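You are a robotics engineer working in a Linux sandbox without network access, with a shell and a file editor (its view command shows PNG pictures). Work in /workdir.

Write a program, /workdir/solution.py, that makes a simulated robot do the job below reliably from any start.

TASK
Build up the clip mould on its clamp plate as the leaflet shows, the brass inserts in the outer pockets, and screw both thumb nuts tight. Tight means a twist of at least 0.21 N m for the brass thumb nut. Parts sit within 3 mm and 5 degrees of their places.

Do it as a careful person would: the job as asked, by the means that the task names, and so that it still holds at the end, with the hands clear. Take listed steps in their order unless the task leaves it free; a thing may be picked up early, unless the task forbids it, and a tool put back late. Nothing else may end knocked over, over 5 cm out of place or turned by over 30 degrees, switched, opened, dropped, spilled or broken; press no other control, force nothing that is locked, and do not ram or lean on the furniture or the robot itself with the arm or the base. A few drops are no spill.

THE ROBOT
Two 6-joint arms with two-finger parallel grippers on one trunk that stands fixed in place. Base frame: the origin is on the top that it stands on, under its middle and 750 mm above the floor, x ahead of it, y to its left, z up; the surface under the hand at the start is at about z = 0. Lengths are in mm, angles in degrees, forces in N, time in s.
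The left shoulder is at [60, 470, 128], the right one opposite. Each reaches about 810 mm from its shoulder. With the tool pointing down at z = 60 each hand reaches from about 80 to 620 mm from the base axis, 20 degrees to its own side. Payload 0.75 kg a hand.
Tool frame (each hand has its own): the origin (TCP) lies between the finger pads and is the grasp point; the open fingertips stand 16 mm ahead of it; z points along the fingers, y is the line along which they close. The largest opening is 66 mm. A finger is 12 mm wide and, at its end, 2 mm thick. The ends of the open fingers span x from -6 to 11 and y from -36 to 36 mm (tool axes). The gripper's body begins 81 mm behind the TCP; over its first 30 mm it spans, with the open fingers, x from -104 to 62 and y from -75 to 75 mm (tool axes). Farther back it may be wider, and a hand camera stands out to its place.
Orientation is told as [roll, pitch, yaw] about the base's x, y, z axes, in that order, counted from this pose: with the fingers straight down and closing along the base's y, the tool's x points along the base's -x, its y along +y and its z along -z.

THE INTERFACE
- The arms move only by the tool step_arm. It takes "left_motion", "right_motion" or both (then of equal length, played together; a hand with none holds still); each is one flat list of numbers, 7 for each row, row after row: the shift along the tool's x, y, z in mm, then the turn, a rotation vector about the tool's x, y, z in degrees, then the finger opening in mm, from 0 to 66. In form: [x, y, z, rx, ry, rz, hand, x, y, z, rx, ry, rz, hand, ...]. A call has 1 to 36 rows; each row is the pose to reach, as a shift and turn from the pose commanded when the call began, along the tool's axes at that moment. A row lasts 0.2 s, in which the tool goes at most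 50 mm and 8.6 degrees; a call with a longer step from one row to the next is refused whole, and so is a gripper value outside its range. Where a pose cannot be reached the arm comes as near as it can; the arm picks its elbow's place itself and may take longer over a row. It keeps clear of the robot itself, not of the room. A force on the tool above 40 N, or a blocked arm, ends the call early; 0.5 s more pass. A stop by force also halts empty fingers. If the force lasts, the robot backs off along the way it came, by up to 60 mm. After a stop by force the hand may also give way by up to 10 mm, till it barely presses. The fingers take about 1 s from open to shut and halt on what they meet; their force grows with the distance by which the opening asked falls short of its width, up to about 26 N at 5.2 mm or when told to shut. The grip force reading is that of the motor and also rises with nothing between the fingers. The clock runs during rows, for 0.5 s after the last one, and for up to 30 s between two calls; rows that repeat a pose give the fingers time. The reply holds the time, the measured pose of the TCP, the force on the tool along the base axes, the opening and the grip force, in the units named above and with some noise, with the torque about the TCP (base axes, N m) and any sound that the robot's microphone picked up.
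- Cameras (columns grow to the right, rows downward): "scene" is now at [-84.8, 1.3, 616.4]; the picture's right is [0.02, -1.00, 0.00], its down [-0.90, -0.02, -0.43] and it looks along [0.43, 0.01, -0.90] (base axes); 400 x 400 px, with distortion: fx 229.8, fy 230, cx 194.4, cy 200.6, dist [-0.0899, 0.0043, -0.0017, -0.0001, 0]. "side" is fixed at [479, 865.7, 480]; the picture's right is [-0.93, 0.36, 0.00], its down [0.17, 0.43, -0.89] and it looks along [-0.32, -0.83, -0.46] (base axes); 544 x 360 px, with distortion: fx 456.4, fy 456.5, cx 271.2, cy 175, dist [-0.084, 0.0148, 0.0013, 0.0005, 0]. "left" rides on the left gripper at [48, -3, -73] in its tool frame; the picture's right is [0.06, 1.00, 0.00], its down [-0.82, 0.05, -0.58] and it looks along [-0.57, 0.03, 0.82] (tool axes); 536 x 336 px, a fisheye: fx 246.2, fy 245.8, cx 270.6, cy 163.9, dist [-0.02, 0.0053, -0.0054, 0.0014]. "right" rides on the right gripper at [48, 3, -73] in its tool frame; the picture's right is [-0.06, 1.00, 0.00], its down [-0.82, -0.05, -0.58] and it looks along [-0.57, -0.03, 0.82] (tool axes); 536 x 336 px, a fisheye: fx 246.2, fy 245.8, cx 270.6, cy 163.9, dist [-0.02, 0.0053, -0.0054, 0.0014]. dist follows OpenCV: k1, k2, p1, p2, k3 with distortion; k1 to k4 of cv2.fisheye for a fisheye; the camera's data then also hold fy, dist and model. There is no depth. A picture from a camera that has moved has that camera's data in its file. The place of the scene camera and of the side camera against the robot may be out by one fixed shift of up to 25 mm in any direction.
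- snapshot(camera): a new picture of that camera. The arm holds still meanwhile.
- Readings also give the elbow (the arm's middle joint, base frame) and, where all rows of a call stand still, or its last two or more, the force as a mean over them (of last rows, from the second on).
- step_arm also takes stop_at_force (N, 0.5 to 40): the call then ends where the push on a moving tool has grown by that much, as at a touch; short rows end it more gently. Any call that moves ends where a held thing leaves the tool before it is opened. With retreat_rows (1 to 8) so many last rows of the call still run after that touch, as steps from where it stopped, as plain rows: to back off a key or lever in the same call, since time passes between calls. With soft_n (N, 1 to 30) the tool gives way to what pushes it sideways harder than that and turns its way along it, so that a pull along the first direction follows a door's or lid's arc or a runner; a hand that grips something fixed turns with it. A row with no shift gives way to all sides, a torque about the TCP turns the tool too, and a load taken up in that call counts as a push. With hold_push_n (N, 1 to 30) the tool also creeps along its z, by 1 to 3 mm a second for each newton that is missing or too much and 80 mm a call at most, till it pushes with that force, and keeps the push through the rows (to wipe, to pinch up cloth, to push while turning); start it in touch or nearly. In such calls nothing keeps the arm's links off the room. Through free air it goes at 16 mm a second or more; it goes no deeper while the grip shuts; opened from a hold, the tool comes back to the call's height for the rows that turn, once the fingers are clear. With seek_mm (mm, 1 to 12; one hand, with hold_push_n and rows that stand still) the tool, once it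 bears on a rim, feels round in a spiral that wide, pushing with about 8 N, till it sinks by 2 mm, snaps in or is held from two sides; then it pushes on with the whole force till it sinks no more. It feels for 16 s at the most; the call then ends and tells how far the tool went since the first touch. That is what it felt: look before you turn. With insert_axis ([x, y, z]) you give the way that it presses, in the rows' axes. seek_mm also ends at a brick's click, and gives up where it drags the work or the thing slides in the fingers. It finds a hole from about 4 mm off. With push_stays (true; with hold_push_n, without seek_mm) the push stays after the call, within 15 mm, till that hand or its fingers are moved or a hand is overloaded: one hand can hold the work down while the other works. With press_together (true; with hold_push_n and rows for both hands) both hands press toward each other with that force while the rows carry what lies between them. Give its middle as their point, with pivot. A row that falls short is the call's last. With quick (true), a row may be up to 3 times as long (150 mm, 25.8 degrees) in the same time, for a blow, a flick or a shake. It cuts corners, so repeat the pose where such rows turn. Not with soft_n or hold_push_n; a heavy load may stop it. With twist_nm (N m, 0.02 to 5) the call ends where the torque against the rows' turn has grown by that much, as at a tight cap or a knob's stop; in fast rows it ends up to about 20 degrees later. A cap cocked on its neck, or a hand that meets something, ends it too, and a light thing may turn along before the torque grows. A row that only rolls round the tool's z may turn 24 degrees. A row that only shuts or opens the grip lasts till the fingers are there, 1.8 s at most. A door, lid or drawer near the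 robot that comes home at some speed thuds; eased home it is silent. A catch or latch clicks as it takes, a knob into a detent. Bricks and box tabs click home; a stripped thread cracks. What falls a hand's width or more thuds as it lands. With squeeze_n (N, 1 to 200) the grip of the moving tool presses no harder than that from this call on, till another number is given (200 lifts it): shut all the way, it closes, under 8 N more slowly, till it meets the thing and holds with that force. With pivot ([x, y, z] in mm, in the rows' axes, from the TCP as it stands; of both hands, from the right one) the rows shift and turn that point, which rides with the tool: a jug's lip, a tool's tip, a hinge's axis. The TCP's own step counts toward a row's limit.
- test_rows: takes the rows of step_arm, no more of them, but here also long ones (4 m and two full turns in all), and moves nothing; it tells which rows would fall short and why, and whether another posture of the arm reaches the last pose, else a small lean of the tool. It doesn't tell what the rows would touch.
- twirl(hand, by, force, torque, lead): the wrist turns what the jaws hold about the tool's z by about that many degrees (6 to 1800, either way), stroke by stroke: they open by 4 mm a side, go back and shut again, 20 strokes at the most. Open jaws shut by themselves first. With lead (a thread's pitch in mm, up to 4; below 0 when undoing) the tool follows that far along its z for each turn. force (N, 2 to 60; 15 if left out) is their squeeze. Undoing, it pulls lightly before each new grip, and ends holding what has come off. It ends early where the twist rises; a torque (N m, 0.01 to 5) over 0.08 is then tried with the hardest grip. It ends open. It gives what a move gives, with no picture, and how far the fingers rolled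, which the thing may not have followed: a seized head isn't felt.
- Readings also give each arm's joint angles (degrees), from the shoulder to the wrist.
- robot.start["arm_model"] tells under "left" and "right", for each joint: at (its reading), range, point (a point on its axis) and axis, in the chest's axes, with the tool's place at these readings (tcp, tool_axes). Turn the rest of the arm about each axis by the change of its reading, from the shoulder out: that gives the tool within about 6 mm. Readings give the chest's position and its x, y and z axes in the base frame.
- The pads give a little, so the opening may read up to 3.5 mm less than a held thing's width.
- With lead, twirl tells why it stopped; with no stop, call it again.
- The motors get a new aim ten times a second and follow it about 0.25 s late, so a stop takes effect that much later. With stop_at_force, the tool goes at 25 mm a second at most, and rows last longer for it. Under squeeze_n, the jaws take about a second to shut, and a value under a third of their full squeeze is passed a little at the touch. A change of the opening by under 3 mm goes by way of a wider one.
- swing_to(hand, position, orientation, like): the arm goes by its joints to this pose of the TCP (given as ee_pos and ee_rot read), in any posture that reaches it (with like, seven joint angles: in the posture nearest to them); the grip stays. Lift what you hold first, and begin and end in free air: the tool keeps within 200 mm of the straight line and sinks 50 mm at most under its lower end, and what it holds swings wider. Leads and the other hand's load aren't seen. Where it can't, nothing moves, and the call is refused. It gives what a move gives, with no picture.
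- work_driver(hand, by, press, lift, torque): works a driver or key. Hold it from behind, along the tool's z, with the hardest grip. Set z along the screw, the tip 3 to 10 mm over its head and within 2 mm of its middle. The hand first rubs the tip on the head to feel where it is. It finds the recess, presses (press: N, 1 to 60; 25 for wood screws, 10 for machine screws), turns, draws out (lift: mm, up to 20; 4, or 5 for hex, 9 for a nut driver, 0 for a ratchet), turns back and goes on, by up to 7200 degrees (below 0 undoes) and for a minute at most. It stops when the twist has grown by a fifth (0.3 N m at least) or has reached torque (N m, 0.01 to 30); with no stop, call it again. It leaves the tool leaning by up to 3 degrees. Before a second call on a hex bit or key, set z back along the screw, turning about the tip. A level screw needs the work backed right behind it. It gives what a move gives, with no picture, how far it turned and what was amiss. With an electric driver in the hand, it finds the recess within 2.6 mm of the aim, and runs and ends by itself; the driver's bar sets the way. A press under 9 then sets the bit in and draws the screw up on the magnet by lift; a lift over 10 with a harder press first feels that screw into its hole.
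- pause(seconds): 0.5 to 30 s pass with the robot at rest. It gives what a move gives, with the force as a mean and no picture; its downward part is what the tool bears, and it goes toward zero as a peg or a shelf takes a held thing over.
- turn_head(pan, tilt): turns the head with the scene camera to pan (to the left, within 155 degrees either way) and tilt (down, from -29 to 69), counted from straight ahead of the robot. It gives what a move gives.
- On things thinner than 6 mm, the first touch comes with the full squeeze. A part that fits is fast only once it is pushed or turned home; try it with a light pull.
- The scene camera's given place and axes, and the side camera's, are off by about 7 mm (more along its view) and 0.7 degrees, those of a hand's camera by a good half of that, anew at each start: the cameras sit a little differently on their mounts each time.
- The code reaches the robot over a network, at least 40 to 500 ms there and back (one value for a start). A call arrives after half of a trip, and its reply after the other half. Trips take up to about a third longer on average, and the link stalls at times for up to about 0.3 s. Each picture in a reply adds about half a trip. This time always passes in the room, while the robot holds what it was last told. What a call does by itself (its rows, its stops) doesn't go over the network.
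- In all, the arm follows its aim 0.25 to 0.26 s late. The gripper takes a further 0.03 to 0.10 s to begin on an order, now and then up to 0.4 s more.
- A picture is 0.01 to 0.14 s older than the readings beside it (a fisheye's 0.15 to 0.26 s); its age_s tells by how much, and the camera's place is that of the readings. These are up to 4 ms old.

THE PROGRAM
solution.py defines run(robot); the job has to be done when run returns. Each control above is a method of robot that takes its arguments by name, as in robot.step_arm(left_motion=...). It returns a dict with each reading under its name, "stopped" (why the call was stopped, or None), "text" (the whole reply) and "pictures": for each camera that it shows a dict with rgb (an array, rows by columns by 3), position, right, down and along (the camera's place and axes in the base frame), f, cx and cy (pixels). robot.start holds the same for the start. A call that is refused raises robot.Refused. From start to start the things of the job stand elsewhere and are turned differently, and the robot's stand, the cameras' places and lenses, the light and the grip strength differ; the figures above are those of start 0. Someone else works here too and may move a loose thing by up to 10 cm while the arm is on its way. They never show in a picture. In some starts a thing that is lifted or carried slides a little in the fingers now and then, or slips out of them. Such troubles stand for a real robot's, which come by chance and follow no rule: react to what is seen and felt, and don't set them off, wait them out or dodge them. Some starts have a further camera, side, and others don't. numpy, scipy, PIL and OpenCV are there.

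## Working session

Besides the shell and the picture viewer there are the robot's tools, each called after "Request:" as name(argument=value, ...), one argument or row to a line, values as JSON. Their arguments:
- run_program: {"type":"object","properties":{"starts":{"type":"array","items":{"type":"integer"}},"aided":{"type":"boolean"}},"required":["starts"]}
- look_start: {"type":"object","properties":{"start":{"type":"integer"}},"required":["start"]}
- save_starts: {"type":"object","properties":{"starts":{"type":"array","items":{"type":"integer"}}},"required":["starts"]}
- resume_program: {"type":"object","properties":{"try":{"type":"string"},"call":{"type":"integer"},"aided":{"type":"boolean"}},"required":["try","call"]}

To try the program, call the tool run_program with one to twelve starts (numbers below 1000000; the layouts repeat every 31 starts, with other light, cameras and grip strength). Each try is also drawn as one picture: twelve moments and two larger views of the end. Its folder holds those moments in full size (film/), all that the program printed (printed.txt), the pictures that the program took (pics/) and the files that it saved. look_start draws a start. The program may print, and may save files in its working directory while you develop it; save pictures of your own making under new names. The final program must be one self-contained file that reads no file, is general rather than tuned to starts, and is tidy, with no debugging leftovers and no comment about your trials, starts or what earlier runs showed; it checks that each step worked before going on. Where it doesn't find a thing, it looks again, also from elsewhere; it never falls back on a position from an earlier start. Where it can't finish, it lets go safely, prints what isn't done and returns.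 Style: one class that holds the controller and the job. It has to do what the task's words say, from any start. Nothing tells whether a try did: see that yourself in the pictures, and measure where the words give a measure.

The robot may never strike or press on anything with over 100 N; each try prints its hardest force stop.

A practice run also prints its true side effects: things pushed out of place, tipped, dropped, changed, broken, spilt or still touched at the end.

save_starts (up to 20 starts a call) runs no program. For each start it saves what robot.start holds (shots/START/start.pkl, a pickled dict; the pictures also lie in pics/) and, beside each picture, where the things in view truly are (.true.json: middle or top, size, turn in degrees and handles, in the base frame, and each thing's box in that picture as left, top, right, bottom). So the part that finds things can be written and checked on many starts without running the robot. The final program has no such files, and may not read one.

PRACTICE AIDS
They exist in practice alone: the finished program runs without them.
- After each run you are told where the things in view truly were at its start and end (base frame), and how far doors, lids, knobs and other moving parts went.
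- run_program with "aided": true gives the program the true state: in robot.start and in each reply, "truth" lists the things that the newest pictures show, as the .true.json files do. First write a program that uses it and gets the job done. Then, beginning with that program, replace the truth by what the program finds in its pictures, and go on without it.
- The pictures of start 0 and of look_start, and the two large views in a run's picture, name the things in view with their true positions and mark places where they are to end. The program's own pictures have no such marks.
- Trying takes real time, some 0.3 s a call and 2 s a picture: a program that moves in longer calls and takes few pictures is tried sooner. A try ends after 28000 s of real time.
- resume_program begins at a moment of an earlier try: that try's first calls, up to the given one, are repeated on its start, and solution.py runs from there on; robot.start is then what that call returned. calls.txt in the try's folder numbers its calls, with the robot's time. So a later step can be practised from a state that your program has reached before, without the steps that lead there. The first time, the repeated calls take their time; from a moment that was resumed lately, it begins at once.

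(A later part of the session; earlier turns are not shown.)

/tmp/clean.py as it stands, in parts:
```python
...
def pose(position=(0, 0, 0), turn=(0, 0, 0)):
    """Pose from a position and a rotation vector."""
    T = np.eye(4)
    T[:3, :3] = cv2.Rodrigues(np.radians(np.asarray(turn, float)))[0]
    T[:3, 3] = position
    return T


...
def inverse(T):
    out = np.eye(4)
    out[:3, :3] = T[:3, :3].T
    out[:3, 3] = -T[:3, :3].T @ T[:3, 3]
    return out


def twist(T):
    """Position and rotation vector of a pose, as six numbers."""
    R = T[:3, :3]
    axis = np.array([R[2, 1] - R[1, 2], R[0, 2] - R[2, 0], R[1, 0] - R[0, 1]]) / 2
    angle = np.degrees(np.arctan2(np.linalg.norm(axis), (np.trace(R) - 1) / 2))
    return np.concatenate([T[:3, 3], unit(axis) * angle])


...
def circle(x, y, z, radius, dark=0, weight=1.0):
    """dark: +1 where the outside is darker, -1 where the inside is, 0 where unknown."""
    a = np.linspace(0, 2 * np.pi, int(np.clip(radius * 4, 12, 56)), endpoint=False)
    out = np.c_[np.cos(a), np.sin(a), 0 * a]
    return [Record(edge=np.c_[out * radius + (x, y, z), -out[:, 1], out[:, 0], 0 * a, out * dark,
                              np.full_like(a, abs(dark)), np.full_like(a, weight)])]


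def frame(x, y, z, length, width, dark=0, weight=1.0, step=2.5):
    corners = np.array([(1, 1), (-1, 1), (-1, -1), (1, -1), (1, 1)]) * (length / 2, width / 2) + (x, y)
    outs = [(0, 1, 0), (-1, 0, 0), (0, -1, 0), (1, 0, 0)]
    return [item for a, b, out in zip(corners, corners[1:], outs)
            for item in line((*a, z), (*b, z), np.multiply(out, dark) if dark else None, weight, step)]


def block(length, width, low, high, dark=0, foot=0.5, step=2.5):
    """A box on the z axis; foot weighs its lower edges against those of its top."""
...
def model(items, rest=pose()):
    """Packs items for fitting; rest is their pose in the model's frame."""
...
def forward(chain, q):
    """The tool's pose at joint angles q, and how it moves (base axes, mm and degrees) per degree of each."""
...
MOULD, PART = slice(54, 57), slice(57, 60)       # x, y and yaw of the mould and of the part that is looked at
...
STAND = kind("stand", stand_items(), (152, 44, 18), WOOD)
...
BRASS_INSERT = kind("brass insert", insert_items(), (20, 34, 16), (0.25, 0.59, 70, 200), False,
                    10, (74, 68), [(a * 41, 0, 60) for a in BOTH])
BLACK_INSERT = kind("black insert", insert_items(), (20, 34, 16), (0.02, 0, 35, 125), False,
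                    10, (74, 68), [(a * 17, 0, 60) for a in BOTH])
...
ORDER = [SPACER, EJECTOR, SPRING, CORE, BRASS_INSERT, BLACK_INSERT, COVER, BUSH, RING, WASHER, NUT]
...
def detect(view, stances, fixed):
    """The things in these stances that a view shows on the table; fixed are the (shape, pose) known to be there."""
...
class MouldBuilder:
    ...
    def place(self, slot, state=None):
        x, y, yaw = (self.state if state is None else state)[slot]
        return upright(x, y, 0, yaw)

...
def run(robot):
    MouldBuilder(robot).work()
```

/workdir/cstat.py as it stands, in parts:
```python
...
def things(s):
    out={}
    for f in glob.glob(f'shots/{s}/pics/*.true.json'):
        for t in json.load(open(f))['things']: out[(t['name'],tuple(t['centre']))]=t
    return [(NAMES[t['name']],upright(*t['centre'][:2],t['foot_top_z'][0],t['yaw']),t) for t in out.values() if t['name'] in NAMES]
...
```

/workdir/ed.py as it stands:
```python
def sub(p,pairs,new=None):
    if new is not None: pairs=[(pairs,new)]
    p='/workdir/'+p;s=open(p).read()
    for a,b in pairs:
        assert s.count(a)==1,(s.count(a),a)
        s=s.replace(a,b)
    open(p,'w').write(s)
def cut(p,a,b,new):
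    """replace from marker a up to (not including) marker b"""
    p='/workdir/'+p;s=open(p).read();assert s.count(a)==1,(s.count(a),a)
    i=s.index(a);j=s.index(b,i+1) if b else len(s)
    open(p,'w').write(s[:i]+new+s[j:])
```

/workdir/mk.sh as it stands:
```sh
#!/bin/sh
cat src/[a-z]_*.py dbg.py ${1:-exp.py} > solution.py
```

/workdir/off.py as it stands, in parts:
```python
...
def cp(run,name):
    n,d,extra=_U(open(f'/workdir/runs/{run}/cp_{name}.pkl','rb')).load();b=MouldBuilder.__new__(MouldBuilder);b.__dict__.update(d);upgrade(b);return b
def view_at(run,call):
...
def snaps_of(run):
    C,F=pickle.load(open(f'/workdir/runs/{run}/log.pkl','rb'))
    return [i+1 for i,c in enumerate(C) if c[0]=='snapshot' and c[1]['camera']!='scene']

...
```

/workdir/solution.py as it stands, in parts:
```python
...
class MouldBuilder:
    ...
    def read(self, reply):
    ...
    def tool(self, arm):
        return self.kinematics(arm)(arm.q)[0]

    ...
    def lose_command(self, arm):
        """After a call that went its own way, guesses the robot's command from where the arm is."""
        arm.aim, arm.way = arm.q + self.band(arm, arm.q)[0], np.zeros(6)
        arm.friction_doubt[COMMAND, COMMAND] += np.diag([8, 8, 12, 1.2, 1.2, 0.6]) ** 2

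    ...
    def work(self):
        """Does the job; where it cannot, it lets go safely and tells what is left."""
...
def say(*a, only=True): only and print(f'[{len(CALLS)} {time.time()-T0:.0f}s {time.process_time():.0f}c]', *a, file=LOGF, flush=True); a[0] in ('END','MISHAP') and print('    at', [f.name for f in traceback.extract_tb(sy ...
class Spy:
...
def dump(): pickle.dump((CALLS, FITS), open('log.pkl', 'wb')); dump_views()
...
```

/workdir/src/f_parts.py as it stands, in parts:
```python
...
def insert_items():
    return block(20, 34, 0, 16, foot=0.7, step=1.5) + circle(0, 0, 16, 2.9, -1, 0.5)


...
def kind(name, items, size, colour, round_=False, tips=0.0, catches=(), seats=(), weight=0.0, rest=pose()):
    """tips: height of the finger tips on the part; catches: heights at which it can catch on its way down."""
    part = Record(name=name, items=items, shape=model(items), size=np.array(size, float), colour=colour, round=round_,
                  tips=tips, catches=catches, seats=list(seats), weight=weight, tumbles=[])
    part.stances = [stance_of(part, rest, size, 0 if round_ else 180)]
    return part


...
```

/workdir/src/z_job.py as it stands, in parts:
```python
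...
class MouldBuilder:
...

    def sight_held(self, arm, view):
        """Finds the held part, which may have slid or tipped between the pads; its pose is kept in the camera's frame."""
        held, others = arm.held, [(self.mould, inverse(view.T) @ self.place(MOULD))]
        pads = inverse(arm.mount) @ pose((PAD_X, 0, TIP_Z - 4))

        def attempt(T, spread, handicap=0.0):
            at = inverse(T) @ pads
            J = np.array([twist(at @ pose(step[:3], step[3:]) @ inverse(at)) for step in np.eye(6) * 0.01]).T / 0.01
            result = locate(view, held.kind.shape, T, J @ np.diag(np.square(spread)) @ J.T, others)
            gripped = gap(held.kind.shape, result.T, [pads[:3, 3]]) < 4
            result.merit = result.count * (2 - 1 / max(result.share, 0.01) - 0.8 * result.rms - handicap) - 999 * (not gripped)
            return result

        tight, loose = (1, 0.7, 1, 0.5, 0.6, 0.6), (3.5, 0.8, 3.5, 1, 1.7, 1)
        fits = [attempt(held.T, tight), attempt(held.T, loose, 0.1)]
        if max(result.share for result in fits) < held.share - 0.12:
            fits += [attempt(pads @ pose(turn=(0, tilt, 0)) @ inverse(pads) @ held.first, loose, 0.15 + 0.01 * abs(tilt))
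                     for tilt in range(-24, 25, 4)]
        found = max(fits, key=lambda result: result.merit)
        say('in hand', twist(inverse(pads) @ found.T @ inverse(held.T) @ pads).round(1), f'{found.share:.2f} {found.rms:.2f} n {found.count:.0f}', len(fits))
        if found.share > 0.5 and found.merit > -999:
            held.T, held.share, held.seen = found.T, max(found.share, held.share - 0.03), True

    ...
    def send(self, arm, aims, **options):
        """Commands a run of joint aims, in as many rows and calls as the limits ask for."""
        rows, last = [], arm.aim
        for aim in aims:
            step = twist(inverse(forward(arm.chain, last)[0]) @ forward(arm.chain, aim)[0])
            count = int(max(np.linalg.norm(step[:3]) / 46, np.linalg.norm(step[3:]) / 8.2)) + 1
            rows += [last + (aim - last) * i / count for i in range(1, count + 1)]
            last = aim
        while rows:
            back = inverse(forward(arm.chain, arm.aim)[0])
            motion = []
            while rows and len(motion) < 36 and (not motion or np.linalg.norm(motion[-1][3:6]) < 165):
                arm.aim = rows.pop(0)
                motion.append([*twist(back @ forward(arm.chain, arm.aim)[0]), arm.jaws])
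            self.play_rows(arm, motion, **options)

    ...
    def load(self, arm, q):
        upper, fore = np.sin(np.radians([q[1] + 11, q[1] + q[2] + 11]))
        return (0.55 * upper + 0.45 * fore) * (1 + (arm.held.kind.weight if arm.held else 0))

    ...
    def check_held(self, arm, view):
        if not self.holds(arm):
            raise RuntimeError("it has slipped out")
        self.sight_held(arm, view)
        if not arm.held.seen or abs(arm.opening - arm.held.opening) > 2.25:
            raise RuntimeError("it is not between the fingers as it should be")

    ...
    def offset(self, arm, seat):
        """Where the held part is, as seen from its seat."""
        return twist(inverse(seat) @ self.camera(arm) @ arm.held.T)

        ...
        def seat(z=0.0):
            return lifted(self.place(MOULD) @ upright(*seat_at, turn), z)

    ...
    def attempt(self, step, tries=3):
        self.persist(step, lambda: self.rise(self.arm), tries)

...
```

View /workdir/v/a.png

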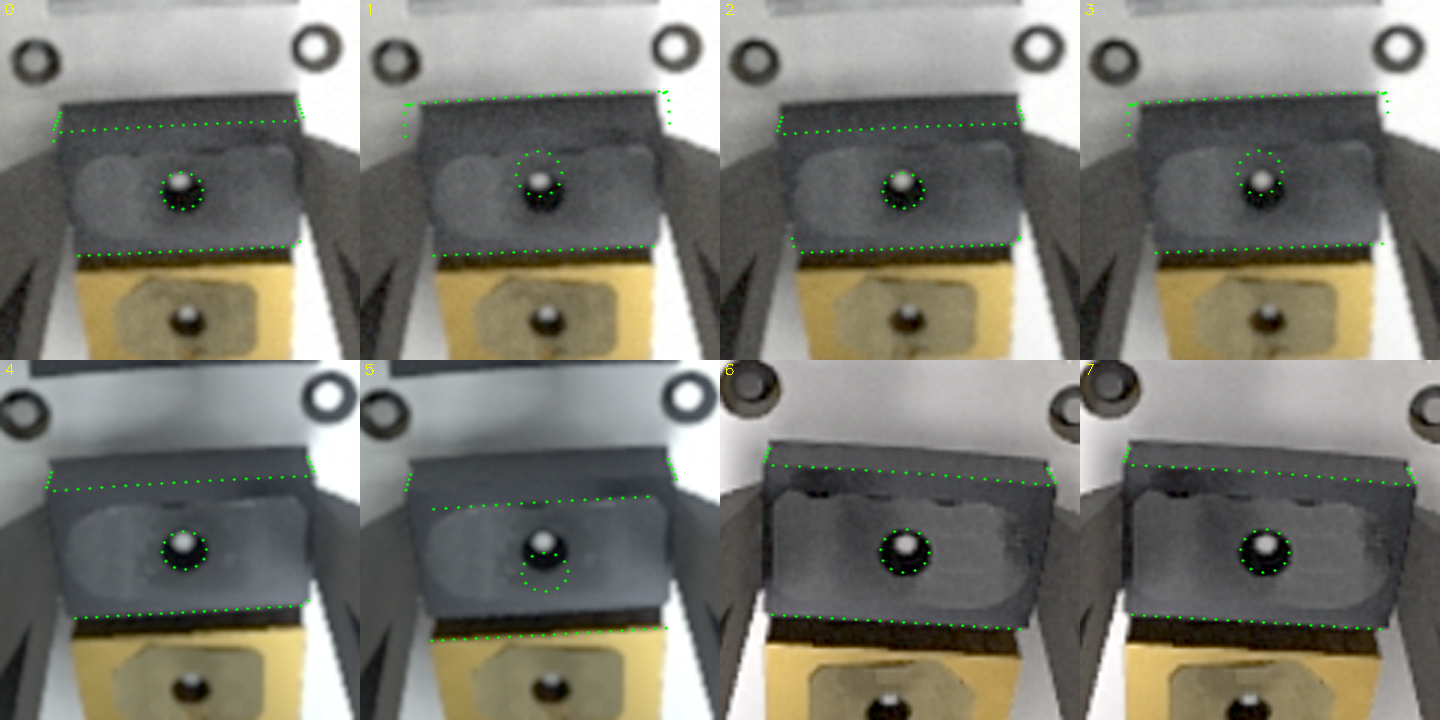

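```bash
cd /workdir && cat > e1.py <<'E'
from ed import *
sub('src/f_parts.py','circle(0, 0, 16, 2.9, -1, 0.5)','circle(0, 0, 16, 2.9, -1)')
sub('src/z_job.py',[
('''    def sight_held(self, arm, view):
        """Finds the held part, which may have slid or tipped between the pads; its pose is kept in the camera's frame."""
''','''    def sight_held(self, arm, view, enough=1.0):
        """Finds the held part, which may have slid or tipped between the pads; its pose is kept in the camera's frame.

        With enough of its outline where it was before, it is not looked for anywhere else.
        """
'''),
('''        fits = [attempt(held.T, tight), attempt(held.T, loose, 0.1)]
        if max(result.share for result in fits) < held.share - 0.12:
''','''        fits = [attempt(held.T, tight)]
        if fits[0].share < enough:
            fits.append(attempt(held.T, loose, 0.1))
        if max(result.share for result in fits) < min(held.share - 0.12, enough):
'''),
('''        if found.share > 0.5 and found.merit > -999:''','''        if found.share >= min(0.5, enough) and found.merit > -900:'''),
('''            self.sight_held(arm, view)
            if not hides_mould:''','''            self.sight_held(arm, view, 0.45 if self.offset(arm, seat())[2] < 1.7 else 1.0)
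            if not hides_mould:'''),
('''        rows, last = [], arm.aim
        for aim in aims:
            step = twist(inverse(forward(arm.chain, last)[0]) @ forward(arm.chain, aim)[0])
            count = int(max(np.linalg.norm(step[:3]) / 46, np.linalg.norm(step[3:]) / 8.2)) + 1
''','''        rows, last = [], arm.aim
        stride = 46 / (1 + 3 * (arm.held.kind.weight if arm.held else 0))
        for aim in aims:
            step = twist(inverse(forward(arm.chain, last)[0]) @ forward(arm.chain, aim)[0])
            count = int(max(np.linalg.norm(step[:3]) / stride, np.linalg.norm(step[3:]) / 8.2)) + 1
'''),
('''"""Commands a run of joint aims, in as many rows and calls as the limits ask for."""''','''"""Commands a run of joint aims, in as many rows and calls as the limits ask for; slower with a load."""'''),
])
E
PYTHONPATH=. python e1.py && cat t_det.py | head -60; grep -h "inspect black" runs/027*/dbg.txt | cut -d']' -f2- | sort -k3 -n | head; grep -h "inspect loc" runs/027*/dbg.txt | cut -d']' -f2- | sort -k4 -n | head -20
```

```text
from dev import *
from cstat import things
import time
from multiprocessing import Pool
cv2.setNumThreads(1)
def one(s):
    V=views(f'019_start{s}');tr=things(s);rows=[]
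    for i,v in enumerate(V[2:],2):
        t=time.time();plan=ground_plan(v)
        for k in ORDER+[STAND]:
            for j,st in enumerate(k.stances):
                for sc,T in guesses(v,plan,st):
                    r=verify(v,st,T)
                    d=[(np.linalg.norm(r.T[:2,3]-t2[:2,3]),kk.name) for kk,t2,_ in tr]
                    same=min([x for x,n in d if n==k.name],default=999)
                    rows.append(dict(s=s,i=i,kind=k.name,j=j,sc=sc,xy=r.T[:2,3],yaw=yaw_of(r.T),same=same,near=min(d),share=r.share,merit=r.merit,shown=r.shown,rms=r.rms,face=r.face,ground=r.ground,dist=r.distance,stray=r.stray))
        print(s,i,round(time.time()-t,1),flush=True)
    return rows
if __name__=='__main__':
    with Pool(2) as p: R=sum(p.map(one,[1,6,7,14,27,29]),[])
    pickle.dump(R,open('det.pkl','wb'))
 inspect black insert 0.68 48 [ 0.74 -0.18  0.27  0.06  0.11  0.05]
 inspect black insert 0.68 49 [-0.65 -0.12  0.11  0.04 -0.1  -0.24]
 inspect black insert 0.69 47 [-1.51  0.15 -1.28  0.02 -1.11 -0.17]
 inspect black insert 0.73 63 [-1.43 -1.43 13.97  0.55  1.07  0.37]
 inspect black insert 0.74 53 [-0.1   0.21 -0.53 -0.13 -0.02  0.18]
 inspect black insert 0.76 54 [ 0.13  0.25  0.24 -0.01 -0.08 -0.42]
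 inspect black insert 0.77 55 [-4.05 -0.63 10.78  0.38 -1.87  0.01]
 inspect black insert 0.78 56 [-0.49  0.01 -0.95  0.02  0.24  0.28]
 inspect black insert 0.81 57 [ 1.03  0.17 -0.14 -0.11 -0.21  0.76]
 inspect black insert 0.81 58 [-0.3  -0.1  -0.33  0.    0.14  0.29]
 inspect locating ring 0.22 24 [-0.81  0.76 12.88 -0.49 -0.3  -0.  ]
 inspect locating ring 0.27 33 [-1.08 -0.05 12.57  0.    0.79  0.  ]
 inspect locating ring 0.31 39 [-1.35 -0.36 12.23 -0.12 -0.48 -0.  ]
 inspect locating ring 0.59 32 [-0.16 -0.47  0.4  -0.05  0.08 -0.  ]
 inspect locating ring 0.61 33 [ 0.54  0.02  0.3  -0.    0.19 -0.  ]
 inspect locating ring 0.62 38 [ 0.09 -0.58  0.77 -0.18  0.24  0.  ]
 inspect locating ring 0.63 34 [ 0.17  0.43  0.4  -0.04  0.01 -0.  ]
 inspect locating ring 0.63 39 [ 0.47 -0.26  0.71  0.08 -0.05  0.  ]
 inspect locating ring 0.67 44 [-0.02 -0.81  0.75  0.12 -0.18 -0.  ]
 inspect locating ring 0.71 48 [-0.59  0.41  0.49 -0.52 -0.5   0.  ]
 inspect locating ring 0.72 44 [-0.29  0.02  0.92  0.07 -0.13  0.  ]
 inspect locating ring 0.80 43 [-0.08  0.24  0.45 -0.01 -0.09 -0.  ]
 inspect locating ring 0.83 50 [ 0.37 -0.57  1.13 -0.02 -0.02  0.  ]
 inspect locating ring 0.84 45 [-0.15  0.09  0.2   0.14 -0.16 -0.  ]
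 inspect locating ring 0.90 52 [ 0.36 -0.41  0.17  0.14  0.03 -0.  ]
 inspect locating ring 0.95 50 [-0.35 -0.98 -0.1  -0.08 -0.44 -0.  ]
```

```bash
cd /workdir && cat cstat.py | head -30; cat > t_d2.py <<'E'
from off import *
from cstat import things
import collections
cv2.setNumThreads(1)
def one(run):
    s=int(run.split('start')[1])%31;tr=things(s);b=cp(run,'map')
    n=[int(l[1:].split()[0]) for l in open(f'runs/{run}/dbg.txt') if 'CHECKPOINT map' in l][0]
    out=collections.Counter()
    for c in [c for c in snaps_of(run) if c<=n][6:]:
        v=view_at(run,c);fixed=b.leaflets+[(b.mould,b.place(MOULD)),(b.body,pose())]
        for w in (.5,1):
            for k in (BRASS_INSERT,BLACK_INSERT):
                k.stances[0].shape=model(block(20,34,0,16,foot=.7,step=1.5)+circle(0,0,16,2.9,-1,w))
            for t in detect(v,STAND.stances+[st for k in ORDER for st in k.stances],fixed):
                ok=any(k.name==t.kind.name and np.linalg.norm(T[:2,3]-t.T[:2,3])<25 for k,T,_ in tr)
                if t.kind is not STAND and (not ok or 'insert' in t.kind.name): out[w,t.kind.name,ok]+=1
    return out
from multiprocessing import Pool
with Pool(2) as p:
    R=sum(p.map(one,[d.split('/')[1] for d in glob.glob('runs/027_*')]),collections.Counter())
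for k in sorted(R): print(k,R[k])
E
time python t_d2.py
```

```text
from dev import *
import collections
NAMES={'blue spacer block':SPACER,'yellow return spring':SPRING,'thick black washer':WASHER,'brass core insert':BRASS_INSERT,'black core insert':BLACK_INSERT,'red ejector plate':EJECTOR,'pocketed core plate':CORE,'cavity cover plate':COVER,'copper sprue bush':BUSH,'steel locating ring':RING,'brass thumb nut':NUT}
def things(s):
    out={}
    for f in glob.glob(f'shots/{s}/pics/*.true.json'):
        for t in json.load(open(f))['things']: out[(t['name'],tuple(t['centre']))]=t
    return [(NAMES[t['name']],upright(*t['centre'][:2],t['foot_top_z'][0],t['yaw']),t) for t in out.values() if t['name'] in NAMES]
if __name__=='__main__':
  S=collections.defaultdict(list)
  for s in range(31):
    st=pickle.load(open(f'shots/{s}/start.pkl','rb'))
    for h in ('left','right'):
        v=make_view(st['pictures'][h]);mask_fingers(v,calib(st,h)[1],66)
        for k,T,t in things(s):
            P=inverse(v.T)@T
            if t['tilt'] or not in_sight(v,project(v,P[None,:3,3]),25).all() or np.linalg.norm(P[:3,3])>480: continue
            r=locate(v,k.shape,P,(9,9,3,1,1,.01 if k.round else 2))
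            if r.share<.75 or r.count<12: continue
            top=9.5 if k is EJECTOR else k.size[2]
            a=np.linspace(0,6.28,24)
            pts=np.c_[np.cos(a)*k.size[0]*.37,np.sin(a)*k.size[1]*.37,a*0+top]
            px=project(v,moved(r.T,pts));ok=in_sight(v,px)
            if ok.mean()<.9: continue
            c=np.median(lookup(v.chan,px[None])[0],0);S[k.name].append([c[0],c[1]/c[0],c[2]/c[0]])
  for n,a in S.items():
    a=np.array(a);print(f'{n:14}',len(a),*[np.percentile(a[:,i],[0,10,50,90,100]) for i in range(3)])
(0.5, 'black insert', True) 53
(0.5, 'brass insert', True) 64
(0.5, 'thumb nut', False) 38
(1, 'black insert', True) 56
(1, 'brass insert', True) 64
(1, 'thumb nut', False) 38
real	7m22.953s
user	13m59.383s
sys	0m2.042s
```

```bash
cd /workdir && cat > exp4.py <<'E'
CAP=7000
class Clumsy(MouldBuilder):
    """practice only: lets parts fall on the way, to exercise the recovery"""
    drop=False;due=False
    def add(s,part):
        s.due=RNG.random()<(0.15 if part.size[0]>80 else 0.45);MouldBuilder.add(s,part)
    def fit_part(s,*a):
        s.drop,s.due=s.due,False
        return MouldBuilder.fit_part(s,*a)
    def play_rows(s,arm,motion,**o):
        if s.drop:
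            s.drop=False
            if len(motion)>9:
                k=int(RNG.integers(2,max(len(motion)*0.55,5)));motion=[list(m) for m in motion[:k+3]]
                for m in motion[k:]: m[6]=min(arm.opening+14,66)
                MouldBuilder.play_rows(s,arm,motion,**o);say('DROPPED',arm.held.kind.name,k,s.tool(arm)[:3,3].round())
                s.lose_command(arm);raise RuntimeError('dropped')
        MouldBuilder.play_rows(s,arm,motion,**o)
def run(robot):
    global RNG
    RNG=np.random.default_rng(int(np.asarray(robot.start['pictures']['scene']['rgb'],np.int64).sum()))
    b=Clumsy(Spy(robot))
    try: b.work()
    finally: dump()
E
./mk.sh exp4.py; python -c "import ast;ast.parse(open('/workdir/solution.py').read())"
```

```text
(no output)
```

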